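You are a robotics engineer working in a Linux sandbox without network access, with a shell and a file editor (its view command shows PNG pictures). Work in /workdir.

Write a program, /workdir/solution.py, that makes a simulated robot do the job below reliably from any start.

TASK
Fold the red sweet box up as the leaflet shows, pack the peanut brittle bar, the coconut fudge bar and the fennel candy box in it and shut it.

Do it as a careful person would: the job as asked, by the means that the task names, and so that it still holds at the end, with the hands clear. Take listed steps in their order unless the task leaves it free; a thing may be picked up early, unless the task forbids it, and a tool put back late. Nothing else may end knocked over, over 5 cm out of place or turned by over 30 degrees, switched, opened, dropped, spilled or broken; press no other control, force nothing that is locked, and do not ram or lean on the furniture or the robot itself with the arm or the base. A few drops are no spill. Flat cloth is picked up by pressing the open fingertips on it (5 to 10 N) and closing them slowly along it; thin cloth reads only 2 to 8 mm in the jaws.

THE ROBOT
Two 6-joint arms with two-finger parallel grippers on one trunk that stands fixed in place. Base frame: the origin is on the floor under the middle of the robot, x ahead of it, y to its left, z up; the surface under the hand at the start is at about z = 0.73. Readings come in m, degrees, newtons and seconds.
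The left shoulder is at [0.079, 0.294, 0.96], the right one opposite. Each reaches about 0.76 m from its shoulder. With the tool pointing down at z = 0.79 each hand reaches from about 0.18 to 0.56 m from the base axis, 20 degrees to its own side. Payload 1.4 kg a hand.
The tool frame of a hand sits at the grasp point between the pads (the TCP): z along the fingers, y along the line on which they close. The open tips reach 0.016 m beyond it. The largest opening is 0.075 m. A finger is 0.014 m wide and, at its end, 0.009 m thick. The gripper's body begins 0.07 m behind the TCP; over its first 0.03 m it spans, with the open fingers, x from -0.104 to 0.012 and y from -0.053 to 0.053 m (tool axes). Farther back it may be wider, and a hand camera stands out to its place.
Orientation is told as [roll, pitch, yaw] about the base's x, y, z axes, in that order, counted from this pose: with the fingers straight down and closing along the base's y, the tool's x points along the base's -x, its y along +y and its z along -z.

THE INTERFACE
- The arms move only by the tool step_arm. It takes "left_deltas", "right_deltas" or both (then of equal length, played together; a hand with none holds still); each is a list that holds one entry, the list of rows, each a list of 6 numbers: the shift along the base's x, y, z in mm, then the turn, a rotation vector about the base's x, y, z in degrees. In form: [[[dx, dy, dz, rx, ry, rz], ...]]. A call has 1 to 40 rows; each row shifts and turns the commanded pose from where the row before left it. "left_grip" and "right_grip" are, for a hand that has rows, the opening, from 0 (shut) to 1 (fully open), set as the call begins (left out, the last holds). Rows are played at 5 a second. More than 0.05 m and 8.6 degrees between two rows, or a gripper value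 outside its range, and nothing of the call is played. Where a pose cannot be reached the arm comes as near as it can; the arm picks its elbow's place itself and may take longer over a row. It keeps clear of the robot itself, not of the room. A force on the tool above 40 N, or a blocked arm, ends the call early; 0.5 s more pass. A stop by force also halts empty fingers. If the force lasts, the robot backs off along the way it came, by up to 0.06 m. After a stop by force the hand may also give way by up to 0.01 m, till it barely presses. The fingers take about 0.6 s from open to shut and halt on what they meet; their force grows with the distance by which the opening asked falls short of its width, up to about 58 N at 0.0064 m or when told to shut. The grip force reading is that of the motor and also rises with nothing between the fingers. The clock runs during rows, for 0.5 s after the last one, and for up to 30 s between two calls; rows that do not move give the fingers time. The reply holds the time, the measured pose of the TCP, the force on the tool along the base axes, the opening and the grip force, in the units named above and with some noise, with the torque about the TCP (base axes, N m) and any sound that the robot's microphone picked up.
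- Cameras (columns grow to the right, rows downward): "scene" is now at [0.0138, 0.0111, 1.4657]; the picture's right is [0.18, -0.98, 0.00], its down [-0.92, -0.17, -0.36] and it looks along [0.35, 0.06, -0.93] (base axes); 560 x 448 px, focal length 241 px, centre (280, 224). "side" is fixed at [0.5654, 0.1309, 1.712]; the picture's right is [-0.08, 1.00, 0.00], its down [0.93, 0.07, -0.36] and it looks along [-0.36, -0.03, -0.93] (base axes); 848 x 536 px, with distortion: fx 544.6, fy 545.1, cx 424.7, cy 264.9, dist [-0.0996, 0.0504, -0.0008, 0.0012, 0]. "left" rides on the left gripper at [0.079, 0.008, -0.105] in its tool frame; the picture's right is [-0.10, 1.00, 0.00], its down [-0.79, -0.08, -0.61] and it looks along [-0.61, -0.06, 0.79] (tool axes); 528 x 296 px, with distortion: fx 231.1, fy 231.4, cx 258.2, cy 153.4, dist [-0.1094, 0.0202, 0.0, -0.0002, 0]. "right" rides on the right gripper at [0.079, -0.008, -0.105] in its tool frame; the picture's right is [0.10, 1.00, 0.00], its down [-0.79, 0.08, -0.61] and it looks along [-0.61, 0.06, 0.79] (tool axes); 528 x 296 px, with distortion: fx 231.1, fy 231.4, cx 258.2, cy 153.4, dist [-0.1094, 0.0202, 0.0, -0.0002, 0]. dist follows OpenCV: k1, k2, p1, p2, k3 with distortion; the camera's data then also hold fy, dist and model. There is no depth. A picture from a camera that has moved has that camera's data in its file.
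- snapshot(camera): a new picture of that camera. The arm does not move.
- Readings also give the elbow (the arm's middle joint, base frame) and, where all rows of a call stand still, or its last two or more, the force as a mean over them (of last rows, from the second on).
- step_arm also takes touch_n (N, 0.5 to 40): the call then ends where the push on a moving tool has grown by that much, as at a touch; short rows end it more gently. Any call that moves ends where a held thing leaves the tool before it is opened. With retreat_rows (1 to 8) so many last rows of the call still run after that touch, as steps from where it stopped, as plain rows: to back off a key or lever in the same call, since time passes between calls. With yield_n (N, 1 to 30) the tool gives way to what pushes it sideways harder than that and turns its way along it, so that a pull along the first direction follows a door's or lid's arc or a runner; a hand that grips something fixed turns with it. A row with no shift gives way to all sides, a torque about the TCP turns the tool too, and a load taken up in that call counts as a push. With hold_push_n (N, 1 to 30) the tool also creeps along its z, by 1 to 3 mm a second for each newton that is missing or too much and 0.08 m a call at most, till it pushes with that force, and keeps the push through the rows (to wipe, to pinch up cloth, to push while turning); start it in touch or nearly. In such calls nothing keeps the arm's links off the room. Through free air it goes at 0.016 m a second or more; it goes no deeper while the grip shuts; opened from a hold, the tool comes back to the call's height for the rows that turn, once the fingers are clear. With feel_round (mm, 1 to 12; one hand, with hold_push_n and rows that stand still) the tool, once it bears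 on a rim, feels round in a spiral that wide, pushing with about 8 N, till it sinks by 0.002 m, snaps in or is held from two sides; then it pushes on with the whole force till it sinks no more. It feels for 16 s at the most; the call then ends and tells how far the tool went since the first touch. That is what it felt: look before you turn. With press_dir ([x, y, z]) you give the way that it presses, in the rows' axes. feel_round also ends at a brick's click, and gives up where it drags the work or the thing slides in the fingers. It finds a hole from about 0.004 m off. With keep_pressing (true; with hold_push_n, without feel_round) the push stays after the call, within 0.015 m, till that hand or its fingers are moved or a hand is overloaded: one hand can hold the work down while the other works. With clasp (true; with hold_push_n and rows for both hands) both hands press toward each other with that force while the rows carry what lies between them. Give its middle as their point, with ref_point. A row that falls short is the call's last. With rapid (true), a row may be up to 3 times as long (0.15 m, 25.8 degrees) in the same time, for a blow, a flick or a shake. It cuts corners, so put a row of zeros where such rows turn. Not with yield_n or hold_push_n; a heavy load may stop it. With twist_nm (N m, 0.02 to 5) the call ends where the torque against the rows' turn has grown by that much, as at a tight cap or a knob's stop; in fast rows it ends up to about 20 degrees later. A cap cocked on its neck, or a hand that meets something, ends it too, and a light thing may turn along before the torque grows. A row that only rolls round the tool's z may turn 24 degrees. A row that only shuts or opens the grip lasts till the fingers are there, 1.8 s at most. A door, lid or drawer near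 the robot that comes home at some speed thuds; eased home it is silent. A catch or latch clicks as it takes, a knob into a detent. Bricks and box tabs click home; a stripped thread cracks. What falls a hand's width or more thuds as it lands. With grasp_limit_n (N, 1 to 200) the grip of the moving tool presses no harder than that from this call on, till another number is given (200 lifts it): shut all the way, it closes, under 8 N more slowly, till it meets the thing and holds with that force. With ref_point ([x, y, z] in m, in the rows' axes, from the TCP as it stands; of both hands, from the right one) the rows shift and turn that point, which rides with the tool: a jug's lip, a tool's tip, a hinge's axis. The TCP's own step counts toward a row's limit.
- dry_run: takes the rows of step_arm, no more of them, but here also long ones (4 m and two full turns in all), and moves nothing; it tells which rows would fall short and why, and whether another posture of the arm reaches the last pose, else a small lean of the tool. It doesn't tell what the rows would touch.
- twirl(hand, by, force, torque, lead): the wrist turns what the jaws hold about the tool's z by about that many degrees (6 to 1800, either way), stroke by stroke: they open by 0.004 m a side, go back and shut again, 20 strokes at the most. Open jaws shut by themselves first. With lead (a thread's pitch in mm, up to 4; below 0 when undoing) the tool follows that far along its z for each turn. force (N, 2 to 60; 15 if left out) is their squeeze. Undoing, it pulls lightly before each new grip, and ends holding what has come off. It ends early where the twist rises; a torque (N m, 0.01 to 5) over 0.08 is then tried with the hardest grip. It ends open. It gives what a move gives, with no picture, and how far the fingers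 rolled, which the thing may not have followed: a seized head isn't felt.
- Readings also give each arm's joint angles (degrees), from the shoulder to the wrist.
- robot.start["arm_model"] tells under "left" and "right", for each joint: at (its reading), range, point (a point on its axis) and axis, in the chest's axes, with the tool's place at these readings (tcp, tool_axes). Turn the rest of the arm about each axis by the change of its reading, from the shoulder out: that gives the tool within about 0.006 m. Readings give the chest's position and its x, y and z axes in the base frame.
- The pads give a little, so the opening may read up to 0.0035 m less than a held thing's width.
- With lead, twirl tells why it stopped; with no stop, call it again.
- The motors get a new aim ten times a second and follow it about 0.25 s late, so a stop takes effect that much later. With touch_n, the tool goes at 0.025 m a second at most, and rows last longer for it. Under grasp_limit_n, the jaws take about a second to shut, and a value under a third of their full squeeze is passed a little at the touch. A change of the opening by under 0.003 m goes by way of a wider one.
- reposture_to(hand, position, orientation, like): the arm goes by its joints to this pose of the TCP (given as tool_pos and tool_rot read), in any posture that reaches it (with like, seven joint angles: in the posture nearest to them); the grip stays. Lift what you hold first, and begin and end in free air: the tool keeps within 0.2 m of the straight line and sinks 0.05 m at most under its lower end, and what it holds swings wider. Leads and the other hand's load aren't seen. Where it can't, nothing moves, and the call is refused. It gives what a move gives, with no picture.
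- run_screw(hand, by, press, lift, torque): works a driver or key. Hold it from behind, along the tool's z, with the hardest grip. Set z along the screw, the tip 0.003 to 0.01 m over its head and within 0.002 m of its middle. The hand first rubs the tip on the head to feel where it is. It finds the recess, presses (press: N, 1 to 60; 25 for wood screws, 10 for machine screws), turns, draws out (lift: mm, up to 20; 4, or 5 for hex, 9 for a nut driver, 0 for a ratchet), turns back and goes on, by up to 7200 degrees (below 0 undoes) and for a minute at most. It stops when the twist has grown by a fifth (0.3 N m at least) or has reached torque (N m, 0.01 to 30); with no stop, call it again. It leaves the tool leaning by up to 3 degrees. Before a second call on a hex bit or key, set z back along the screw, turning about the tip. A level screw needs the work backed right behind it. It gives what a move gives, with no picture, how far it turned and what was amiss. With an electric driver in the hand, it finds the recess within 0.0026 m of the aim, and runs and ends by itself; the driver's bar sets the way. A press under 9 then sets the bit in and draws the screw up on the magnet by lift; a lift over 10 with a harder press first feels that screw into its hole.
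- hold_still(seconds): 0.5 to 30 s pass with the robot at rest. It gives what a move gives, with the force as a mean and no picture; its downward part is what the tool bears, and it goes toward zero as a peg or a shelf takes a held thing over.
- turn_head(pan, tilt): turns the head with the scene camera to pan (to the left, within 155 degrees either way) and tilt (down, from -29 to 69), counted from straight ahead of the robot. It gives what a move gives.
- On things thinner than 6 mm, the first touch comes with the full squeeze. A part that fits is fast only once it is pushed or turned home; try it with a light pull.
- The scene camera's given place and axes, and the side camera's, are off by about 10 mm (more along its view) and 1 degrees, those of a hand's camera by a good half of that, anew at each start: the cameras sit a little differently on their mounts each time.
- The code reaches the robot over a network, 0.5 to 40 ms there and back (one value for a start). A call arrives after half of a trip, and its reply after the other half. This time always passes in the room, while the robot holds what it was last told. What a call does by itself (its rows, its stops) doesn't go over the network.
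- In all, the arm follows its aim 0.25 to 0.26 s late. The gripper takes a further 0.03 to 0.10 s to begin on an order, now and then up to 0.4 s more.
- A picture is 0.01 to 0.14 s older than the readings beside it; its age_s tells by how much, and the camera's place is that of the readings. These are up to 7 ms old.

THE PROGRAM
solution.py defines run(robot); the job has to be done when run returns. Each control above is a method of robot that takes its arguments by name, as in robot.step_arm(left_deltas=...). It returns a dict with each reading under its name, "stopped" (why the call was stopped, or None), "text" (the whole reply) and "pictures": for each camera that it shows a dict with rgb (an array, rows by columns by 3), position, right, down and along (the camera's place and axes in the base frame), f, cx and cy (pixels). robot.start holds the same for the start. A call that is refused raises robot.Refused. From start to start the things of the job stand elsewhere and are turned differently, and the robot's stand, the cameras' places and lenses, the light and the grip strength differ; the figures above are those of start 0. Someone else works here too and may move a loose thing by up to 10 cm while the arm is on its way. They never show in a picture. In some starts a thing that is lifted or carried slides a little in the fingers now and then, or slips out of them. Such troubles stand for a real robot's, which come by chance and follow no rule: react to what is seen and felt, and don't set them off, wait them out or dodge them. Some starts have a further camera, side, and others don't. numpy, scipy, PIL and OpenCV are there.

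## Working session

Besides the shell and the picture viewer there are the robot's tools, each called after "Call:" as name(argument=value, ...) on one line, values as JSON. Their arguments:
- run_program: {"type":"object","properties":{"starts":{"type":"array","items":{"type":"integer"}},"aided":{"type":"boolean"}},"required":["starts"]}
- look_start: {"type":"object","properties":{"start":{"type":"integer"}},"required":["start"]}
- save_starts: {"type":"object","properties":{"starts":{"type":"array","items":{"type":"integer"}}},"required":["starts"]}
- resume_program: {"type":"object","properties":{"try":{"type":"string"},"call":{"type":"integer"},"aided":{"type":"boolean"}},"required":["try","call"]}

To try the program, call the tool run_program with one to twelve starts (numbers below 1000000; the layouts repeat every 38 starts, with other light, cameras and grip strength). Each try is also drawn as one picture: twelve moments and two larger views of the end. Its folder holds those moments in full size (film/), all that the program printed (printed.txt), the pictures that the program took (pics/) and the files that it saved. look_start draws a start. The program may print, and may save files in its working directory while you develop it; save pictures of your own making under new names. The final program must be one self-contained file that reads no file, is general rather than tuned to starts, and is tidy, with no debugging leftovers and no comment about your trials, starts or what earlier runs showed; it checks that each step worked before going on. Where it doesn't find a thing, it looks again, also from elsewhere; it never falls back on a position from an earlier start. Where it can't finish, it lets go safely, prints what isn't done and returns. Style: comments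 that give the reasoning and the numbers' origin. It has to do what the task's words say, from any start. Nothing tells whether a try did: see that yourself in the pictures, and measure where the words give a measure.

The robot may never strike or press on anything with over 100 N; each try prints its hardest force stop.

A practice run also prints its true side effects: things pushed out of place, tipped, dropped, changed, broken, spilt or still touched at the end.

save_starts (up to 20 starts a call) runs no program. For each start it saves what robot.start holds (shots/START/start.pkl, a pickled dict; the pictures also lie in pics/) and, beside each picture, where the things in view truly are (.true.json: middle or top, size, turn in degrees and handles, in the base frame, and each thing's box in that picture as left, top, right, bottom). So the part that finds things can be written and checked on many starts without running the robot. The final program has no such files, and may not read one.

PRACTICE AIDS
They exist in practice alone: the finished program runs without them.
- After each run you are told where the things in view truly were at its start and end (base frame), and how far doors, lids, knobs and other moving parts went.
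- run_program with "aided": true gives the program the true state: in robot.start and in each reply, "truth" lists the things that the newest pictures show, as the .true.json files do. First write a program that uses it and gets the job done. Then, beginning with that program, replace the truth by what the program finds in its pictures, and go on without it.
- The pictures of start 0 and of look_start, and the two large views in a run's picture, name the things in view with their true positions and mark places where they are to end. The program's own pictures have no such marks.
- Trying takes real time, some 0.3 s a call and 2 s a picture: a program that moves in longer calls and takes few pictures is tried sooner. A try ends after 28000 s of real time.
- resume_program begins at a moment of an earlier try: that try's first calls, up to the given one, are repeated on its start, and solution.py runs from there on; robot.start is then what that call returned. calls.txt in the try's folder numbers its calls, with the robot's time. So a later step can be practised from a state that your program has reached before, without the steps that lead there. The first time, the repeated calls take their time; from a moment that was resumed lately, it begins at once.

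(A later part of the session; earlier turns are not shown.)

```bash
cd /workdir; cat src/60_job.py
```

```text
# ---------------------------------------------------------------------------------------------------- knowing the scene

BOX_SPREAD = np.array([8, 8, .7, .4, .4, 4])        # how far a step may shift and turn the box unawares
WANTED = np.r_[.7, .7, 9, 9, 9, .3, np.full(len(NAMES), 1.5)]       # how well a look should tell its place and folds


class Job:
    def __init__(self, robot):
        self.robot, self.rng = robot, np.random.default_rng(1)
        self.hands = {side: Hand(self, side) for side in (RIGHT, LEFT)}
        self.room, self.tints, self.sweets = Room(), {}, {}
        self.box, self.angles = None, dict.fromkeys(NAMES, 0.)
        self.outcomes = []                  # other angles that the steps since the last look may have left
        self.fresh = False                  # whether nothing has been touched since the last look
        self.locked, self.packed = [], []   # sides whose tabs are in their slots; sweets that are in the box
        self.swept, self.moves = FLOOR.fill(), []       # where sweets have been in the way, and which
        self.awkward = []                   # places of the box at which an arm has failed to reach in this stage
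        self.clicks, self.done = 0, []      # how many tabs have clicked; the steps taken on the side wall in hand

    def call(self, control, **arguments):
        try:
            reply = getattr(self.robot, control)(**arguments)
        except self.robot.Refused as refusal:
            raise Trouble(f'{control} was refused: {refusal}')
        if control not in ('snapshot', 'dry_run'):
            self.clicks += reply.get('heard', '').count('click')
            for hand in self.hands.values():
                hand.read(reply)
        return reply

    def wait(self, seconds):
        stopped = self.call('hold_still', seconds=seconds).get('stopped')
        if stopped:
            for hand in self.hands.values():
                hand.reset()
            raise Trouble(stopped)

    def free_hands(self):
        return [hand for hand in self.hands.values() if not hand.holding]

    def let_go(self):
        for hand in self.hands.values():
            if hand.holding:
                hand.retreat()

    def recover(self):
        """Get both hands clear after a trouble. Near each other the arms cut rows short unsaid, so they start afresh."""
        self.fresh = False
        for hand in sorted(self.hands.values(), key=lambda hand: bool(hand.holding)):
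            for _ in range(2):
                try:
                    if hand.holding or hand.force.any() or (hand.clearances(hand.joints[None], hand.width)[0] < 20).any():
                        hand.retreat()
                    hand.settle()
                    break
                except Trouble as trouble:
                    print('while backing off:', trouble)

    def card_distance(self, points):
        distance = np.full(points.shape[:-1], 60.)
        if self.box is not None:
            local, extent = put(inv(self.box), points), corners(self.angles)
            near = ((local > extent.min(0) - 40) & (local < extent.max(0) + 40)).all(-1)
            distance[near] = np.minimum(card_distance(local[near], self.angles), 60)
        return distance

    def survey(self):
        """Look over the table, calibrate both arms on the flat blank, and map the free table and the sweets."""
        self.box, views = None, []
        for hand in self.hands.values():
            hand.go(grip=OPEN, wait=3)
            views.append(hand.snap())
        for hand in self.hands.values():
            for x, y, tilt in ((370, 220, 25), (290, 190, 0), (225, 300, -8), (250, 380, 12)):
                views += hand.snap_from(hand.upright(vector(x, -hand.side * y, 225), tilt))
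            own = [view for view in views if view.side == hand.side]
            hand.mount = fit_mount(hand, own)
            for view in own:
                view.settle(hand)
        self.box = self.find_blank(views)
        sightings = [sighting for view in views for sighting in self.sight_blank(view)]
        for hand in self.hands.values():
            self.calibrate(sightings)
            hand.other.park()
            for pose in self.spread_lookouts(hand, [view.joints for view, *_ in sightings if view.side == hand.side]):
                for view in hand.snap_from(pose):
                    views.append(view)
                    sightings += self.sight_blank(view)
        self.calibrate(sightings, check=True)
        for view in views:
            view.settle(self.hands[view.side])
        ring = put(self.box, SHEET.points[np.abs(np.min(OUTSIDE, 0) - 20) < 1])
        for side in self.hands:
            self.tints[side] = np.median(np.vstack([look_up(colours(view), project(view.camera, ring[view.sees(ring)]))
                                                    for view in views if view.side == side]), 0)
        for name in SWEETS:
            found = find_sweet(name, views, self.tints)
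            self.sweets[name] = found[0][1] if found else None
            if not found or found[0][0] > 8:
                self.spot(name)
        self.room.survey(views, self.tints, [put(self.box, outline) for outline in OUTLINES]
                         + [put(pose, solid(name)) for name, pose in self.sweets.items()], self.hands[LEFT].pivots[0])
        self.fresh = True

    @staticmethod
    def fit_blank(view, guesses):
        """The flat blank as an arm sees it before calibration, when it may be 40 mm and 6 degrees off."""
        fits = [Fit([view], guess, {}, (40, 40, 25, 5, 5, 8), slack=(0, 0), reaches=(22, 16, 10, 6, 4, 2.5, 2))
                for guess in guesses]
        return [fit for fit in fits if fit.share > .75 and fit.matched > 70]

    def find_blank(self, views):
        reds = on_floor(views, [view.card for view in views])
        for peak in peaks_of(reds, 80, 2):
            around = peak + block((-150, -150, 0), (150, 150, 1), 30)
            for view in sorted(views, key=lambda view: -view.sees(around).sum())[:4]:
                fits = self.fit_blank(view, search_box([view], {}, peak, 130, 180))
                if fits:
                    return lying(*place_of(max(fits, key=lambda fit: fit.matched).box))
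        raise Trouble('the flat blank is not to be seen')

    def sight_blank(self, view):
        """The blank's pose in the camera's frame and the weight that it deserves, if the view shows it well."""
        fits = (self.fit_blank(view, [self.box])
                or self.fit_blank(view, search_box([view], {}, place_of(self.box), 90, 16)[:1]))
        floor = np.diag(np.repeat([.6, .12], 3) ** 2)       # what the arm model leaves unexplained
        return [(view, inv(view.camera) @ fit.box, inv(np.linalg.cholesky(fit.covariance[:6, :6] + floor)))
                for fit in fits]

    def spread_lookouts(self, hand, visited):
        """Lookouts on the blank with the joints as far apart as can be, in the order of a short round."""
        poses, joints, shares = hand.lookouts(put(self.box, EDGE_POINTS[::6]), 270, 420)
        if len(poses) < 20:
            raise Trouble(f'the {hand.name} hand cannot get a look at the blank')
        chosen = []
        for _ in range(8):
            novelty = norm(joints[:, None] - np.vstack([hand.joints, *visited, *joints[chosen]])).min(1)
            chosen.append((novelty * np.minimum(shares, .7) ** 4).argmax())
        last = hand.joints
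        while chosen:
            nearest = chosen.pop(np.abs(joints[chosen] - last).max(1).argmin())
            last = joints[nearest]
            yield poses[nearest]

    def calibrate(self, sightings, check=False):
        """Find the errors of both arms, and the blank's place, that make all sightings of the blank agree."""
        groups = {side: [np.array(column) for column in zip(*[(view.joints, view.lag, seen, weight)
                                                              for view, seen, weight in sightings if view.side == side])]
                  for side in self.hands}

        def misses(state):
            for (side, hand), errors in zip(self.hands.items(), state[:36].reshape(2, 18)):
                if groups[side]:
                    joints, lags, seen, weights = groups[side]
                    blank = hand.true(joints, lags, ERROR_MEAN + ERROR_SPREAD * errors)[0] @ hand.mount @ seen
                    yield dot(weights, difference(blank, lying(*state[36:]))[:, None])

        state = least_squares(lambda state: np.r_[np.vstack([*misses(state)]).ravel(), state[:36]],
                              np.r_[np.zeros(36), place_of(self.box)], loss='soft_l1', f_scale=2, max_nfev=20).x
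        agreeing = [(norm(miss) < 6).sum() for miss in misses(state)]
        if check and (len(agreeing) < 2 or min(agreeing) < 6 or sum(agreeing) < .8 * len(sightings)):
            raise Trouble('the sightings of the blank disagree')
        self.box = lying(*state[36:])
        for hand, errors in zip(self.hands.values(), state[:36].reshape(2, 18)):
            hand.errors = ERROR_MEAN + ERROR_SPREAD * errors
            hand.aim = hand.true(hand.planned, -hand.lead)[0]

    # ---- following the box as it is folded

    def expect(self, *outcomes):
        """The angles that the coming step should leave; after them, those that it leaves when it goes wrong."""
        self.outcomes += [{name: self.angles[name] for name in outcomes[0]}, *outcomes[1:]]
        self.angles, self.fresh = self.angles | outcomes[0], False

    def in_doubt(self):
        return [name for name in NAMES if any(name in outcome for outcome in self.outcomes)]

    def spreads(self):
        """How far each crease may be from where it is thought to be."""
        spreads = dict.fromkeys(NAMES, 5) | {'base': 3 if self.angles['base'] > 3 else .3} | dict.fromkeys(self.in_doubt(), 15)
        spreads |= {on_side(name, side): .5 for side in self.locked for name in SIDE_PANELS if name != 'wing'}
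        return np.array(list(spreads.values()))

    def best_lookout(self, hand, known):
        """The lookout that tells most about what is least known, and what would then be known (an inverse covariance)."""
        poses, joints, shares = hand.lookouts(put(self.box, corners(self.angles)), 190, 340)
        effort = np.abs(joints - hand.joints).max(1) / 100
        panels, other, options = self.box @ frames(self.angles), hand.other.bulk(), []
        for i in np.argsort(effort / 4 - shares)[:30]:
            camera = poses[i] @ hand.mount
            points, across, numbers, on_red = visible_edges(camera, panels)
            effects = np.c_[twist_effects(points, across, self.box[:3, 3]), crease_effects(panels, points, across, numbers)]
            effects /= (1 + on_red + norm(points - camera[:3, 3]) / FOCAL)[:, None]
            effects = effects[~look_up(hand.blind | shadow(camera, *other), project(camera, points))]
            then = known + effects.T @ effects
            options.append((np.log1p(np.diag(inv(then)) / WANTED ** 2).sum() + effort[i], i, then))
        if not options:
            raise Trouble(f'the {hand.name} hand cannot get a look at the box')
        _, i, known = min(options)
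        return poses[i], known

    def look(self):
        """Measure the box's place and folds, from as many sides as it takes to be sure of them."""
        if self.fresh:
            return
        hand = min(self.free_hands(), key=lambda hand: norm(put(inv(self.box) @ hand.aim, TIP)))
        hand.clear_way()
        known, views, misfits = np.diag(1 / np.r_[BOX_SPREAD, self.spreads()] ** 2), [], 0
        for _ in range(10 if len(self.free_hands()) == 2 else 7):       # a box that is held may look better once let go
            if misfits == 2:                                # any panel may have been knocked
                self.outcomes.append({name: self.angles[name] for name in NAMES[1:]})
            if misfits % 2:                                 # an overview helps to find the box again
                views = views[-2:] + self.look_at(self.box[:3, 3] + self.rng.normal(0, 15 * misfits, 3) * (1, 1, 0), [hand], 180)
            else:
                pose, known = self.best_lookout(hand, known)
                views = views[-3:] + hand.snap_from(pose)
            if len(views) > bool(self.outcomes):
                fit = self.track(views)
                if fit.sound:
                    self.adopt(fit)
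                    doubted = [6 + NAMES.index(name) for name in self.in_doubt() if 'top' not in name and 'inner' not in name]
                    if len(views) > 2 or (fit.doubt < 2 * WANTED)[[0, 1, 5, *doubted]].all():
                        self.outcomes, self.fresh = [], True
                        return
                misfits += not fit.sound or misfits % 2
        raise Trouble('the box does not look as it should')

    def adopt(self, fit):
        self.move_box(lying(*place_of(fit.box)))
        self.angles = fit.angles | {'base': max(fit.angles['base'], 0)}

    def move_box(self, box):
        for name in self.packed:
            self.sweets[name] = box @ inv(self.box) @ self.sweets[name]
        self.box = box

    def track(self, views):
        """The best fit among the expected state, the likely mishaps, other places, and other angles of single creases."""
        for view in views:
            view.blind |= grown(shadow(view.camera, *[put(pose, solid(name)) for name, pose in self.sweets.items()]), 3)
            if put(self.box, rim(self.angles))[:, 0].min() < BEAM[1, 0] + 60:       # card under the beam is hidden or dark
                view.blind |= shadow(view.camera, block(BEAM[0] * (1, 1, 0), BEAM[1] + (18, 0, 50), 40)) & ~view.card
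        guesses = [self.angles] + [self.angles | outcome for outcome in self.outcomes]
        if len(self.free_hands()) == 2 and not self.locked:         # the box may have rocked back onto its lid
            guesses += [guess | {'base': angle, 'back': angle} for guess in guesses if 5 < guess['back'] < 95
                        for angle in min(guess['back'], 75) + np.array([0, 7])]
        if self.angles['base'] > 3:
            guesses.append(self.angles | {'base': 0})
        guesses = [guess for i, guess in enumerate(guesses) if guess not in guesses[:i]]
        spreads = self.spreads()

        def fit(box, angles):
            return Fit(views, box, angles, BOX_SPREAD, spreads + 5 * RIDES_ON[0] * (angles['base'] > 3))

        def merit(fit):
            return fit.score - 2 * sum(np.log1p(((fit.angles[name] - self.angles[name]) / spread) ** 2)
                                       for name, spread in zip(NAMES, spreads) if spread > 1)

        fits = [fit(self.box, guess) for guess in guesses]
        if not any(fit.sound and fit.share > .72 for fit in fits):
            for guess in guesses:
                fits += [fit(box, guess) for box in search_box(views, guess, place_of(self.box), 150, 40)[:2]]
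                fits += [fit(self.box, guess | {'back': guess['back'] + more}) for more in (-14, -7, 7, 14) if guess['back'] > 8]
        best = max(fits, key=merit)
        for number, name in enumerate(NAMES):
            if spreads[number] > 1 and name != 'base' and 'top' not in name and best.support[name] < .65:
                # The panels that ride on this crease may have been bent to make up for it, so they start afresh.
                start = best.angles | {other: best.guess[other] for other in np.array(NAMES)[RIDES_ON[:, number]]}
                step = 6 if name in ('back', 'lid') else 15
                angles = start[name] + step * np.arange(-3, 4) if spreads[number] < 15 else np.arange(-20, 125, step)
                if spreads[number] > 5 or best.doubt[6 + number] < 4 or name in ('back', 'lid'):
                    fits = [fit(lying(*place_of(best.box)), start | {name: angle}) for angle in angles]
                    best = max([best] + [fit for fit in fits if fit.support[name] > .6 and fit.matched > best.matched + 4],
                               key=merit)
        # What the pictures do not bear out stays as it was thought to be.
        best.angles |= {name: best.guess[name] for name in NAMES if best.support[name] < .4}
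        return best

    # ---- finding the sweets

    def look_at(self, place, hands, size=70):
        """A picture of a place on the table, and of what lies within the size of it, from well above."""
        options = []
        for hand in hands:
            poses, joints, shares = hand.lookouts(place + block((-size, -size, 0), (size, size, 1), 50), 130 + size, 270 + size)
            sights = unit((poses @ hand.mount)[:, :3, 3] - place)
            options += zip(shares + sights[:, 2] - np.abs(joints - hand.joints).max(1) / 400, [hand] * len(poses), poses)
        if not options:
            return []
        _, hand, pose = max(options, key=lambda option: option[0])
        hand.clear_way()
        return hand.snap_from(pose)

    def stack_height(self):
        return max([CARD] + [self.sweets[name][2, 3] + SWEETS[name][0][2] for name in self.packed])

    def spot(self, name):
        """Find a sweet: where it was last seen, else in the box, else all over the table. Any find is looked at closely."""
        places = [self.box[:3, 3], *vector([350, 480, 330, 500, 330, 350, 480], [280, 130, 80, -80, 450, -280, 330], 0)]
        if self.sweets[name] is not None:
            places.insert(0, self.sweets[name][:3, 3])
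        for _ in range(12):
            if places:
                place = places.pop(0)
                views = self.look_at(place, self.free_hands())
                found = [option for option in find_sweet(name, views, self.tints, self.stack_height())
                         if (np.abs(put(inv(self.box), option[1][:3, 3])[:2]) < (90, 59)).all()]
                found = found or find_sweet(name, views, self.tints)
                if found and found[0][0] < 6.5 and norm(found[0][1][:3, 3] - place) < 110:
                    self.sweets[name] = found[0][1]
                    return
                places[:0] = [pose[:3, 3] for _, pose in found[:1]]
        raise Trouble(f'the {name} is not to be seen')
```

```bash
cd /workdir; cat src/50_sight.py
```

```text
# ---------------------------------------------------------------------------------------------------- pictures

# Only the hand cameras are used: they are the ones that can be tied to the fingertips.
FOCAL, CENTRE, SIZE = 232, np.array([320, 184]), (640, 368)         # the pictures are redrawn without distortion


def camera_pose(picture):
    left, _, right = np.linalg.svd([picture['right'], picture['down'], picture['along']])
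    return frame(*(left @ right), 1000 * np.array(picture['position']) - TABLE * Z)


def project(camera, points):
    local = (points - camera[:3, 3]) @ camera[:3, :3]
    return FOCAL * local[..., :2] / np.maximum(local[..., 2:], 10) + CENTRE


def look_up(image, pixels):
    return image[np.clip(pixels[..., 1] + .5, 0, SIZE[1] - 1).astype(int),
                 np.clip(pixels[..., 0] + .5, 0, SIZE[0] - 1).astype(int)]


def blend(image, pixels):
    return cv2.remap(image, pixels.astype(np.float32), None, cv2.INTER_LINEAR, borderMode=cv2.BORDER_REPLICATE)


def disc(radius):
    return cv2.getStructuringElement(cv2.MORPH_ELLIPSE, (2 * radius + 1, 2 * radius + 1))


def grown(mask, radius):
    return (cv2.dilate if radius > 0 else cv2.erode)(mask.astype(np.uint8), disc(abs(radius))) > 0


def shadow(camera, *parts):
    """The pixels that convex sets of points cover."""
    mask = np.zeros(SIZE[::-1], np.uint8)
    for points in parts:
        points = points[(points - camera[:3, 3]) @ camera[:3, 2] > 10]
        if len(points) > 2:
            cv2.fillConvexPoly(mask, cv2.convexHull(np.rint(8 * project(camera, points)).astype(np.int32)), 1, shift=3)
    return mask > 0


class View:
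    """A picture from a hand, with the state of the arms when it was taken."""

    def __init__(self, hand, picture):
        self.side, self.joints, self.lag, self.width = hand.side, hand.joints, hand.joints - hand.commanded, hand.width
        lens = np.array([[picture['f'], 0, picture['cx'] - .5], [0, picture['fy'], picture['cy'] - .5], [0, 0, 1]])
        ideal = np.array([[FOCAL, 0, CENTRE[0]], [0, FOCAL, CENTRE[1]], [0, 0, 1.]])
        source = cv2.initUndistortRectifyMap(lens, np.array(picture['dist'], float), None, ideal, SIZE, cv2.CV_32FC2)[0]
        self.rgb = cv2.remap(picture['rgb'], source, None, cv2.INTER_CUBIC, borderMode=cv2.BORDER_REPLICATE)
        self.border = ((source < 2) | (source > np.array(picture['rgb'].shape[1::-1]) - 3)).any(-1)
        self.border[[0, -1]] = self.border[:, [0, -1]] = True
        self.other = hand.other.bulk()
        self.develop()
        self.settle(hand)

    def develop(self):
        red, green, _ = np.moveaxis(self.rgb.astype(np.float32), -1, 0)
        self.redness = red - 1.1 * green                    # about nought on the table, the fingers and white paper
        self.card = cv2.blur(red - 1.8 * green, (3, 3)) > 4         # the orange and pink wrappers are paler than this

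    def settle(self, hand):
        """Work out where the camera was and what the robot hid, from the hand's present calibration."""
        self.camera = hand.true(self.joints, self.lag)[0] @ hand.mount
        own = shadow(hand.mount, *hand_parts(self.width)[:3], hand.load)
        self.blind = self.border | grown(own, 3) | grown(shadow(self.camera, *self.other), 4)

    def sees(self, points):
        return ~look_up(self.blind, project(self.camera, points))


def find_edges(image, camera, points, across, reach, floor):
    """How far (in pixels) along each direction the image falls off most sharply, and by what share of its level."""
    steps = np.arange(-reach - 3, reach + 3.1, .5)
    pixel = norm(points - camera[:3, 3]) / FOCAL
    profile = blend(image, project(camera, points[:, None] + across[:, None] * np.outer(pixel, steps)[..., None]))
    drop, steps = profile[:, 2:-6] - profile[:, 6:-2], steps[4:-4]
    share = drop / np.maximum(profile[:, :-8], floor)
    best = (share * np.exp(-(steps / reach) ** 2 / 2)).argmax(1)
    offset = steps[best]
    for _ in range(3):              # the edge is at the middle of the fall
        weight = np.maximum(drop, 1e-3) ** 3 * np.exp(-((steps - offset[:, None]) / 1.6) ** 4)
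        offset = weight @ steps / weight.sum(1)
    return offset, share[np.arange(len(best)), best]


def robust_step(effects, misses, noise, scale, state, spread):
    """The change of a state that best explains the misses, with Cauchy weights and a prior of nought; its covariance."""
    effects, change = effects * spread, np.zeros(len(state))
    for _ in range(5):
        weights = 1 / noise ** 2 / (1 + ((misses - effects @ change) / scale) ** 2)
        normal = effects.T @ (effects * weights[:, None]) + np.eye(len(state))
        change = np.linalg.solve(normal, effects.T @ (weights * misses) - state / spread)
    return change * spread, inv(normal) * np.outer(spread, spread)


def facing(along, sight, outward):
    """Unit vectors square to an edge and to the line of sight, on the outward side."""
    across = unit(np.cross(along, sight))
    return across * np.where(dot(across, outward) < 0, -1, 1)[:, None]


def twist_effects(points, across, centre):
    """How far a shift (mm) and a turn about the centre (degrees) move the points across their edges."""
    return np.hstack([across, np.cross(points - centre, across) * DEG])


def fit_mount(hand, views):
    """The camera's place in the tool frame, from the outlines of the open fingers. Its given place is 5 mm off."""
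    outer = [(4.2, 3.3, 15), (6.4, 6.8, -14), (6, 19.1, -42)]       # ridges of the finger at +y, from its pad's plane
    inner = [(2, .1, 15.1), (-5.2, -.3, 14), (-18.7, 0, 0), (-30.4, .8, -13), (-52.2, 2.1, -38)]
    rows = []
    for side in (1, -1):
        for ridge, outward in ((outer, side), (inner, -side)):
            ridge = (np.array(ridge) + Y * OPEN / 2) * (1, side, 1)
            for a, b in zip(ridge, ridge[1:]):
                count = int(norm(b - a) / 2.5)
                rows += [(a + (b - a) * (i + .5) / count, b - a, Y * outward) for i in range(count)]
    points, along, outward = np.swapaxes(rows, 0, 1)
    across = facing(along, hand.mount[:3, 3] - points, outward)
    dark = -cv2.GaussianBlur(np.mean([np.sqrt(view.rgb + np.float32(4)).sum(-1) for view in views], 0), (0, 0), .8)

    trials = vector(*np.mgrid[-15:16, -15:16, -18:19:3]).reshape(-1, 3) @ hand.mount[:3, :3].T
    inside, outside = (blend(dark, project(hand.mount, points + gap * across + trials[:, None])) for gap in (-.7, .7))
    state = np.r_[trials[np.sqrt(np.maximum(inside - outside, 0)).sum(1).argmax()], 0, 0, 0]
    for reach in (4, 3, 2.5):
        mount = inv(nudge(state)) @ hand.mount
        offset, fall = find_edges(dark, mount, points, across, reach, 1)
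        pixel, good = norm(points - mount[:3, 3]) / FOCAL, fall > .6
        effects = twist_effects(points, across, 0) / pixel[:, None]
        state += robust_step(effects[good], offset[good], .6, .5, state, np.array([6, 6, 6, .45, .45, .45]))[0]
    return inv(nudge(state)) @ hand.mount


# ---------------------------------------------------------------------------------------------------- seeing the box

def card_hits(eye, targets, poses):
    """For each panel and ray: where the ray meets it (0 at the eye, 1 at the ray's target), or infinity."""
    start, flat = put(inv(poses), eye)[:, None], put(inv(poses), targets)
    along = (CARD / 2 - start[..., 2]) / ((flat - start)[..., 2] + 1e-9)
    spots = start + along[..., None] * (flat - start)
    inside = np.array([SHEET.read(outside, spot) < 0 for outside, spot in zip(OUTSIDE, spots)])
    return np.where(inside & (along > 0), along, np.inf)


def visible_edges(camera, poses):
    """Points of the edges that a picture should show, the way out across each, their panels, and whether card lies behind."""
    own, eye = poses[EDGE_PANELS], camera[:3, 3]
    points = dot(own[:, :3, :3], EDGE_POINTS[:, None]) + own[:, :3, 3]
    up, outward, sight = own[:, :3, 2], dot(own[:, :3, :3], EDGE_NORMALS[:, None]), eye - points
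    points = points + up * np.sign(dot(up, sight))[:, None] * CARD / 2
    across, distance = facing(np.cross(up, outward), sight, outward), norm(sight)
    pixel = distance[:, None] / FOCAL
    within = card_hits(eye, points - 1.5 * pixel * across, poses)
    beyond = card_hits(eye, points + (1 + 2 * pixel) * across, poses)
    covered = np.isfinite(within).any(0)
    within[EDGE_PANELS, np.arange(len(points))] = np.inf
    in_front = np.minimum(within, beyond).min(0) > 1 - 5 / distance
    # A cut edge shows the card's pale core, so it can be seen against other panels as well.
    core_shows = EDGE_IS_CUT & (CARD * dot(outward, unit(sight)) > .8 * pixel[:, 0])
    backed_by_card = np.isfinite(beyond).any(0)
    good = covered & in_front & (~backed_by_card | core_shows | (EDGE_IS_CUT & (beyond.min(0) > 1 + 12 / distance)))
    return points[good], across[good], EDGE_PANELS[good], backed_by_card[good]


def crease_effects(poses, points, across, panels):
    """How far a degree at each crease moves the points across their edges."""
    turns = poses @ CREASES @ inv(poses)
    return dot(put(turns, points), across).T * RIDES_ON[panels] * DEG


def stray_share(views, poses):
    """The share of the box's silhouette in which the views show no red."""
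    models = [shadow(view.camera, *map(put, poses, OUTLINES)) & ~view.blind for view in views]
    return sum(grown(model & ~view.card, -2).sum() for model, view in zip(models, views)) / (np.sum(models) + 1)


class Fit:
    """The box's pose and fold angles that best fit the edges in some views, near a guess with the given spreads."""

    def __init__(self, views, box, angles, box_spread, angle_spread=0, slack=(.8, .15), reaches=(10, 6, 4, 2.5, 2)):
        count = len(NAMES)
        # The state: a nudge of the box, the changes of the angles, and a small nudge for each view's own error.
        spread = np.r_[box_spread, angle_spread + np.zeros(count), np.tile(np.repeat(slack, 3), len(views))] + 1e-4
        state, self.guess = np.zeros(len(spread)), angles
        for reach in reaches:
            self.update(box, angles, state)
            rows = [np.zeros((0, len(state) + 3))]
            for number, view in enumerate(views):
                own = slice(6 + count + 6 * number, 12 + count + 6 * number)
                poses = self.nudged(self.box, state[own]) @ frames(self.angles)
                points, across, panels, on_red = visible_edges(view.camera, poses)
                pixel = norm(points - view.camera[:3, 3]) / FOCAL
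                seen = view.sees(points + 2 * pixel[:, None] * across) & view.sees(points - 2 * pixel[:, None] * across)
                if seen.any():
                    points, across, panels, pixel = points[seen], across[seen], panels[seen], pixel[seen]
                    offset, fall = find_edges(view.redness, view.camera, points, across, reach, 25)
                    inward, rise = find_edges(view.redness, view.camera, points, -across, reach, 25)
                    rising = on_red[seen] & (fall < .2) & (rise > fall)      # a shaded panel before a lit one
                    offset, fall = np.where(rising, -inward, offset), np.where(rising, rise, fall)
                    effects = np.zeros((len(points), len(state)))
                    effects[:, :6] = effects[:, own] = twist_effects(points, across, self.box[:3, 3])
                    effects[:, 6:6 + count] = crease_effects(poses, points, across, panels)
                    good = (fall > .15) & view.sees(points + (offset * pixel)[:, None] * across)
                    rows.append(np.c_[effects, offset * pixel, pixel, good])
            rows = np.vstack(rows)
            effects, misses, pixel, good = rows[:, :-3], rows[:, -3], rows[:, -2], rows[:, -1] > 0
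            # Neighbouring points err alike, so each counts as no better than a pixel and a millimetre.
            change, self.covariance = robust_step(effects[good], misses[good], pixel[good] + 1, pixel[good] * reach / 4,
                                                  state, spread)
            state += change
        self.update(box, angles, state)
        matched = good & (np.abs(misses - effects @ change) < .6 * pixel + .7)
        self.matched, self.share = matched.sum(), matched.sum() / max(len(rows), 1)
        self.doubt = np.sqrt(np.diag(self.covariance))[:6 + count]
        telling = (effects[:, 6:6 + count] / pixel[:, None]) ** 2
        self.support = dict(zip(NAMES, matched @ telling / (telling.sum(0) + .05)))     # the same share for each crease
        self.stray = stray_share(views, self.box @ frames(self.angles))
        self.score = self.matched - (~matched).sum() / 3 - 1500 * self.stray
        self.sound = self.share > .62 and self.stray < .015 and self.matched > 50 * len(views)

    @staticmethod
    def nudged(box, step):
        return moved(nudge(np.r_[0, 0, 0, step[3:]]) @ moved(box, -box[:3, 3]), box[:3, 3] + step[:3])

    def update(self, box, angles, state):
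        self.box = self.nudged(box, state[:6])
        self.angles = {name: angles.get(name, 0) + change for name, change in zip(NAMES, state[6:])}
        self.angles['lid'] = min(self.angles['lid'], 93)        # then it lies on the side walls


def search_box(views, angles, place, reach, turn):
    """Rough poses, within reach and turn of a place, at which the silhouette has red inside and none outside; best first."""
    images = [cv2.GaussianBlur(np.where(view.card, 1., -1) * ~view.blind, (0, 0), 2) for view in views]

    def scan(centre, step, count, yaws):
        offsets = step * vector(*np.mgrid[-count:count + 1, -count:count + 1], 0).reshape(-1, 3)
        for yaw in yaws:
            scores = 0
            for view, image in zip(views, images):
                points, across, _, on_red = visible_edges(view.camera, lying(*centre + Z * yaw) @ frames(angles))
                points, across = points[~on_red][::3] + offsets[:, None], across[~on_red][::3] * (2 + step / 1.5)
                scores = scores + sum(weight * look_up(image, project(view.camera, points + side * across)).sum(1)
                                      for side, weight in ((-1, 1), (1, -.7)))
            yield scores.max(), *(centre + offsets[scores.argmax()] + Z * yaw)

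    rough = np.array(list(scan(place, 14, int(reach / 14), np.arange(-turn, turn + 1, 8))))
    peaks = rough[(rough[:, 0] >= np.roll(rough[:, 0], 1)) & (rough[:, 0] >= np.roll(rough[:, 0], -1))]
    fine = [max(scan(peak[1:], 3.5, 5, np.arange(-8, 9, 2))) for peak in peaks[np.argsort(-peaks[:, 0])[:4]]]
    return [lying(*place) for _, *place in sorted(fine, reverse=True)]


# ---------------------------------------------------------------------------------------------------- table and sweets

FLOOR = Grid((-100, -800), (1000, 800), 4)
# Size and hue of the sweets, the longest first. Hue is the direction of the colour defined below.
SWEETS = {'peanut brittle bar': ((105, 42, 16), -52), 'coconut fudge bar': ((90, 44, 17), 22),
          'fennel candy box': ((70, 46, 18), -135)}


def colours(view, blur=3):
    """log(red / green) and log(blue / green): less the table's, that is free of shadows and colour casts."""
    logs = np.log(cv2.blur(view.rgb.astype(np.float32), (blur, blur)) + 2)
    return logs[..., [0, 2]] - logs[..., 1:2]


def wrapper(name, view, tint, in_box):
    """The pixels that have the colour of a sweet's wrapper. Blur makes a colour paler, but keeps its hue."""
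    colour = colours(view) - tint - (.1 * in_box, 0)        # the light in the box is redder
    hue = wrap(atan2(colour[..., 1], colour[..., 0]) - SWEETS[name][1])
    card = colour[..., 0] > .65 if in_box else grown(view.card, 3)
    return (np.abs(hue) < 32 - 4 * in_box) & (norm(colour) > .2) & ~card & ~view.blind


def on_floor(views, images, height=0):
    """The mean of the images over the views that see each cell of the table."""
    total, count = 0, 1e-3
    for view, image in zip(views, images):
        pixels = project(view.camera, FLOOR.points + Z * height)
        seen = ~look_up(view.blind, pixels) & (norm(FLOOR.points - view.camera[:3, 3]) < 700)
        total, count = total + seen * look_up(image, pixels), count + seen
    return total / count


def peaks_of(values, blur, count):
    """Places of the highest hills in a map of the table."""
    values = cv2.GaussianBlur(values, (0, 0), blur / FLOOR.cell)
    tops = (values == cv2.dilate(values, disc(5))) & (values > .3 * values.max())
    return FLOOR.points[tops][np.argsort(-values[tops])[:count]]


def footprint(name, margin=0):
    length, width, _ = SWEETS[name][0]
    return vector([-1, 1, 1, -1], [-1, -1, 1, 1], 0) * (length / 2 + margin, width / 2 + margin, 0)


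def solid(name):
    return np.vstack([footprint(name), footprint(name) + Z * SWEETS[name][0][2]])


def sweet_distance(name, pose, points):
    size = np.array(SWEETS[name][0])
    return norm(np.maximum(np.abs(put(inv(pose), points) - Z * size / 2) - size / 2, 0))


def hulls(mask):
    """Convex hulls of a mask's patches: once with small gaps closed, once with gaps as wide as a label."""
    for patches in (grown(grown(mask, 3), -3), grown(grown(grown(grown(mask, -1), 1), 15), -15)):
        for outline in cv2.findContours(patches.astype(np.uint8), cv2.RETR_EXTERNAL, cv2.CHAIN_APPROX_SIMPLE)[0]:
            yield cv2.convexHull(outline)[:, 0]


def find_sweet(name, views, tints, base=0):
    """Where a sweet may lie, base mm over the table: pairs of a doubt in mm and a pose, the best first.

    The wrapper's colour runs round the label, so the hull of a patch of that colour is the sweet's silhouette.
    In the box, only the top face keeps its colour.
    """
    shape = solid(name)[4 if base else 0:] + base * Z
    (length, width, _), found = SWEETS[name][0], []
    ways = vector(cos(np.arange(0, 360, 10)), sin(np.arange(0, 360, 10))).T
    for view in views:
        eye = view.camera[:3, 3]
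        for hull in hulls(wrapper(name, view, tints[view.side], base > 0)):
            rays = unit(np.c_[(hull - CENTRE) / FOCAL, np.ones(len(hull))]) @ view.camera[:3, :3].T
            if rays[:, 2].max() > -.3:                      # too slanting a sight
                continue
            spots = eye + rays * (shape[:, 2].mean() - eye[2]) / rays[:, 2:]
            centre, sides, yaw = cv2.minAreaRect(spots[:, :2].astype(np.float32))
            if not .6 < sides[0] * sides[1] / length / width < 3.5:
                continue
            pixel, extents = norm(spots.mean(0) - eye) / FOCAL, (hull @ ways).max(0)

            def misses(place):
                seen = project(view.camera, put(lying(*place), shape))
                return pixel * ((seen @ ways).max(0) - extents)

            fit = min((least_squares(misses, (*centre, yaw + turn), loss='soft_l1', max_nfev=15) for turn in (0, 90)),
                      key=lambda fit: fit.cost)
            if np.abs(fit.fun).mean() < 2 + pixel:
                found.append((np.abs(fit.fun).mean() + 2 * pixel, moved(lying(*fit.x), base * Z)))
    return sorted(found, key=lambda option: option[0])


class Room:
    """Where the table is, and how far it is from there to anything that stands on it or behind it."""

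    def __init__(self):
        self.free = 450 - norm(FLOOR.points)            # until it has been seen: nothing tall stands this near
        self.table = self.posts = self.free
        self.ahead = X                                  # square to the table's near edge

    def survey(self, views, tints, own, shoulder):
        """The job's own things, given as convex sets of points, hide free table."""
        bare = [(norm(colours(view, 5) - tints[view.side]) < .07) | grown(shadow(view.camera, *own), 3) for view in views]
        known = FLOOR.fill(*map(hull_of, own))
        table = grown(grown((on_floor(views, bare) > .3) | grown(known, 3), 1), -3)
        pieces = cv2.connectedComponents(table.astype(np.uint8))[1]
        table = grown(pieces == np.bincount(pieces[known & table]).argmax(), 2)
        pieces = cv2.connectedComponents((~table).astype(np.uint8))[1]
        table |= np.bincount(pieces.ravel())[pieces] < 45           # specks under 3 cm across
        # The near edge is the longest straight piece of the rim by the robot. On this side of it there is nothing to hit.
        rim, normals = FLOOR.points[table & ~grown(table, -1) & ~grown(known, 5)], put(rz(np.arange(-70, 71)), X)
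        steps = np.arange(100, 420, 2)
        votes = (np.abs((normals @ rim.T)[:, None] - steps[:, None]) < 6).sum(-1)
        turn, step = np.unravel_index(votes.argmax(), votes.shape)
        self.ahead = normals[turn]
        beyond, leftward = FLOOR.points @ self.ahead - steps[step], (FLOOR.points - shoulder) @ np.cross(Z, self.ahead)
        robot = (np.abs(FLOOR.points) < (200, 460, 1)).all(-1)
        things = ~table & ~robot & ((beyond > 20) | (norm(FLOOR.points) > 590))
        wide = grown(grown(things, -10), 16)
        self.posts = FLOOR.distance(things & ~wide)
        # The table's left end meets a wall. Parts of that look like table, so it is taken where it seems nearest.
        ends = [leftward[things & wide & (np.abs(beyond - line) < 4) & (leftward > 0)].min(initial=800)
                for line in range(30, 250, 10)]
        wall = leftward > max(np.percentile(ends, 15), 130)
        self.table = -FLOOR.distance(table & ~wall & (beyond > 0))
        self.free = FLOOR.distance(things | wall)

    def clearance(self, points):
        """Wide things ahead are leaflets, which lean back. Slim ones stand upright, and count as 150 mm tall."""
        height = points[..., 2]
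        return np.minimum(FLOOR.read(self.free, points - .35 * height[..., None] * self.ahead),
                          np.hypot(FLOOR.read(self.posts, points), np.maximum(height - 150, 0)))
```

```bash
cd /workdir; cat dev.py; cat vw.py; cat lg.py
```

```text
"""Development hooks: logging, truth, pickled state."""
import sys,os,pickle,time,traceback,json,glob
sys.path.insert(0,'/workdir')
import built as B
from built import *
np.set_printoptions(precision=1,suppress=True,linewidth=220)
TRUTH={'front':'front wall','back':'back wall','lid':'lid','flap':'tuck flap'}
for n,w in (('','right'),('left ','left')): TRUTH.update({n+'front ear':w+' front ear',n+'back ear':w+' back ear',n+'outer':w+' outer wall',n+'top':w+' wall top',n+'inner':w+' inner wall',n+'wing':w+' lid wing'})
class D: n=0; truth={}; clock=0; log=None; shown={}; verbose=True
def log(*a):
    if D.log is None: D.log=open('log.txt','a')
    print(D.n,f'{D.clock:.0f}s',*a,file=D.log,flush=True)
def take(r):
    for t in r.get('truth') or []: D.truth[t['name'].replace('red sweet box ','')]=dict(t,n=D.n)
    D.clock=r.get('clock',D.clock)
def true_box(T=None):
    T=T or D.truth; t=T['red sweet box']; y=t['yaw']; L,R=T.get('left outer wall'),T.get('right outer wall')
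    if L and R and L.get('n')==R.get('n')==t.get('n'):
        d=np.array(R['centre'])-L['centre']; y2=atan2(d[1],d[0])
        if abs(wrap(y2-y))<.7: y=y2
    return lying(t['centre'][0]*1000,t['centre'][1]*1000,y)@shift(-Y*59*(1-cos(t['tilt'])))
def true_angles(T=None): T=T or D.truth; return {k:T[n]['now'] for k,n in TRUTH.items() if n in T}|{'base':T['red sweet box']['tilt']}
def true_sweet(n,T=None): t=(T or D.truth)[n]; return lying(t['centre'][0]*1000,t['centre'][1]*1000,t['yaw'])
def state(job):
    return dict(job={k:v for k,v in job.__dict__.items() if k not in ('robot','hands')},hands={s:{k:v for k,v in h.__dict__.items() if k!='job'} for s,h in job.hands.items()},n=D.n,truth=dict(D.truth))
def save(job,tag=''):
    os.makedirs('st',exist_ok=True); pickle.dump(state(job),open(f'st/{D.n:04d}{tag}.pkl','wb'))
def load(path,robot=None):
    S=pickle.load(open(path,'rb')); job=Job.__new__(Job); job.__dict__.update(S['job']); job.robot=robot; job.hands={}
    for s,d in S['hands'].items(): h=Hand.__new__(Hand); h.__dict__.update(d); h.job=job; job.hands[s]=h
    D.n=S['n']; D.truth=S['truth']
    if robot:
        take(robot.start)
        for h in job.hands.values(): h.read(robot.start)
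    return job
def _slim(self):
    d={k:v for k,v in self.__dict__.items() if k not in ('redness','card','rgb','patches')}; d['png']=cv2.imencode('.png',self.rgb)[1]; return d
def _fat(self,d):
    self.__dict__.update(d); self.rgb=cv2.imdecode(d['png'],1); del self.png; self.develop()
View.__getstate__=_slim; View.__setstate__=_fat
def hook(cls,name):
    def deco(f):
        old=getattr(cls,name); setattr(cls,name,lambda *a,**k:f(old,*a,**k)); return f
    return deco
@hook(Job,'call')
def _(old,job,control,**k):
    r=old(job,control,**k); D.n+=1; take(r)
    if control=='dry_run':
        if 'fall short' in r['text']: log('DRY',r['text'][:150])
        return r
    odd={k:v for k,v in r.items() if not any(k.endswith(e) for e in ('stopped','text','clock','_pos','_rot','_force','mean force','_torque','_width','angles','_elbow','z of','chest position','chest axes','tilt','truth','pictures','so far','taken'))}
    if odd or r.get('stopped'): log('NOTE',r.get('stopped') or '',odd)
    return r
@hook(Hand,'snap')
def _(old,hand):
    v=old(hand); v.n=D.n; v.truth=dict(D.truth); os.makedirs('views',exist_ok=True); pickle.dump(v,open(f'views/{D.n:04d}.pkl','wb')); return v
def changes():
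    now={k:round(v) for k,v in true_angles().items()}; ch={k:v for k,v in now.items() if abs(v-D.shown.get(k,0))>1}; D.shown={**D.shown,**ch}
    return ' '.join(f"{k.replace('left ','L').replace(' ','')}={v}" for k,v in ch.items())
@hook(Hand,'go')
def _(old,hand,*a,**k):
    f=sys._getframe(2)
    while f.f_code.co_name in ('move','go','_','<lambda>','approach'): f=f.f_back
    r=old(hand,*a,**k)
    if D.verbose:
        job=hand.job; s=f'{f.f_code.co_name}:{f.f_lineno} {hand.name[0]}'; pt=hand.point if hand.force.any() else TIP; e=put(hand.pose(),pt)-put(hand.aim,pt)
        if job.box is not None:
            M=(job.box@hand.mirror)[:3,:3].T; s+=f' {np.rint(put(hand.here(),put(hand.flip,pt))).astype(int)} err{np.rint(M@e).astype(int)}{np.rint(difference(hand.here(),hand.there())[3:]).astype(int)} F{M@hand.force}'
        s+=f' w{hand.width:.1f} {changes()}'+(f' R{norm(np.array(r[hand.name+"_force"])):.0f}' if norm(hand.force)>10 else '')
        if D.G is not None: d=place_of(inv(job.box)@D.G@true_box()); s+=f" | box{d} t{D.truth['red sweet box']['tilt']}"
        log(s)
    return r
def main(f):
    def run(robot):
        take(robot.start); t0=time.time()
        try: f(robot)
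        except Exception as e:
            log(traceback.format_exc()); print('EXC',D.n,repr(e),traceback.format_exc().split('\n')[-4].strip())
        print('calls',D.n,'clock',round(D.clock),'real',round(time.time()-t0),'cpu',round(time.process_time()))
    return run
# ---- aided tracking: log the tracker's error, fall back on the truth when it is wrong
D.G=None; D.aid=False; D.troubles=0; D.most=6; D.until=1e9
class Enough(Exception): pass
def errors(box,angles,G,T=None):
    tb=G@true_box(T); ta=true_angles(T); d=place_of(inv(tb)@box); e={k:angles[k]-v for k,v in ta.items()}
    for n in ('','left '):
        if n+'inner' in e and n+'top' in e: e[n+'inner']+=e[n+'top']; e[n+'top']/=4
    return d,e,tb,ta
@hook(Job,'survey')
def _(old,job):
    old(job)
    if 'red sweet box' in D.truth:
        D.G=job.G=job.box@inv(true_box()); log('SURVEY',place_of(D.G),[(n[:6],place_of(inv(D.G@true_sweet(n))@p)) for n,p in job.sweets.items() if n in D.truth])
    save(job,'survey')
@hook(Job,'track')
def _(old,job,views):
    os.makedirs('looks',exist_ok=True); t=time.process_time()
    pickle.dump(dict(box=job.box,angles=job.angles,outcomes=job.outcomes,locked=list(job.locked),packed={n:job.sweets[n] for n in job.packed},views=[v.n for v in views],truth=dict(D.truth),G=D.G,
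        hold={s:(h.holding,h.pose()) for s,h in job.hands.items()}),open(f'looks/{D.n:04d}.pkl','wb'))
    fit=old(job,views); s='LOOK '+(f"{len(views)}v {fit.matched} {fit.share:.2f} {fit.stray:.3f} {'' if fit.sound else 'UNSOUND '}cpu{time.process_time()-t:.1f} ")
    if D.G is None:
        log(s,*( [place_of(fit.box)+(0,0,90),' '.join(f"{k.replace('left ','L').replace(' ','')}={v:.0f}" for k,v in fit.angles.items() if abs(v)>3)] if fit else [])); return fit
    T={k:t for k,t in D.truth.items() if t['n']>=views[0].n-1 or k=='red sweet box'}
    d,e,tb,ta=errors(fit.box if fit else job.box,fit.angles if fit else job.angles,D.G,T); bad={k:round(v) for k,v in e.items() if abs(v)>3.5}
    wrong=fit.sound and (max([abs(v) for v in e.values()]+[0])>8 or norm(d[:2])>6 or abs(d[2])>2.5)
    log(s,place_of(tb)+(0,0,90),'err',d,bad,'WRONG' if wrong else '')
    if wrong and D.aid:
        fit.box=tb; fit.angles={**job.angles,**ta}
    return fit
@hook(Job,'recover')
def _(old,job):
    if sys.exc_info()[0]:
        log('TROUBLE',repr(sys.exc_info()[1]),[f'{f.name}:{f.lineno}' for f in traceback.extract_tb(sys.exc_info()[2]) if f.name not in ('_','<lambda>')][1:]); D.troubles+=1
        if D.troubles>D.most: raise Enough('troubles')
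    old(job)
def traced(name,after):
    f=getattr(B,name)
    def g(*a,**k): r=f(*a,**k); after(r,*a); return r
    setattr(B,name,g)
traced('best_place',lambda r,job,*a:log('PLACE',r[0]+(0,0,90),r[1].hand.name,rate(job,r[0][None],r[1],*a[1:])))
def _persist(job,reached,step,tries,old=B.persist):
    name=getattr(step,'func',step).__name__.replace('<lambda>','survey')+str(getattr(step,'args',(0,))[1:]).replace(',)',')').replace(' ','').replace("'",''); log('STAGE',name); n=[0]
    def counted():
        n[0]+=1; log('TRY',name,n[0]); D.job=job
        if D.clock>D.until: raise Enough('clock')
        if n[0]>D.tries.get(name.split('(')[0],5): raise Enough('tries '+name)
        if job.tints: save(job)
        step()
    ok=old(job,reached,counted,tries); D.report.append(f"{name.replace('fold_','')[:14]}:{n[0]}{'' if ok else '!'}"); return ok
D.tries={'fold_front':20,'fold_side':12,'fold_back':8,'pack':6,'shut_lid':6}
B.persist=_persist; D.report=[]
B.print=lambda *a:log('PRINT',*a)
def whole(robot):
    try: B.run(robot)
    finally: print(' '.join(D.report),'troubles',D.troubles)
"""vw.py run start n.. : hand views with the true box drawn"""
import sys,glob,dev
from dev import *
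def draw(v,box,angles,im,col):
    P,A,N,_=visible_edges(v.camera,box@frames(angles))
    for p in project(v.camera,P): cv2.circle(im,(int(p[0]*4),int(p[1]*4)),4,col,-1,cv2.LINE_AA,2)
def get(d,n): return pickle.load(open(f'{d}/views/{n:04d}.pkl','rb'))
def grid(ims,cols=2,out='v/a.png'):
    ims+= [0*ims[0]]*(-len(ims)%cols); cv2.imwrite(out,np.vstack([np.hstack(ims[i:i+cols]) for i in range(0,len(ims),cols)])[...,::-1])
if __name__=='__main__':
    d=f'runs/{int(sys.argv[1]):03d}_start{sys.argv[2]}'; ns=np.array(sorted(int(f[-8:-4]) for f in glob.glob(d+'/views/*'))); ims=[]
    for n in map(int,sys.argv[3:]):
        n=ns[np.abs(ns-n).argmin()]; v=get(d,n); im=v.rgb.copy(); cv2.putText(im,str(n),(5,20),0,.7,(255,255,0),2); ims.append(im)
    grid(ims)
"""lg.py run start [from [to]] : filtered log"""
import sys,re
run,start=sys.argv[1:3]; a=[int(x) for x in sys.argv[3:] if x.isdigit()]
for l in open(f'runs/{int(run):03d}_start{start}/log.txt'):
    m=re.match(r'(\d+) ',l); n=int(m.group(1)) if m else None
    l=re.sub(r'\[ +','[',re.sub(r' +',' ',l)).replace('. ',' ').replace('.]',']').replace('-0 ','0 ').replace('-0]','0]').replace(' F[0 0 0]','').replace(' t0','').replace(' | box',' |')
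    if a:
        if n is not None and a[0]<=n<=(a[1] if len(a)>1 else 1e9): print(l[:200],end='' if len(l)<=200 else '\n')
    elif re.search('TROUBLE|LOOK|STAGE|NOTE|PLACE|DRY|Error',l): print(l[:200],end='' if len(l)<=200 else '\n')
```

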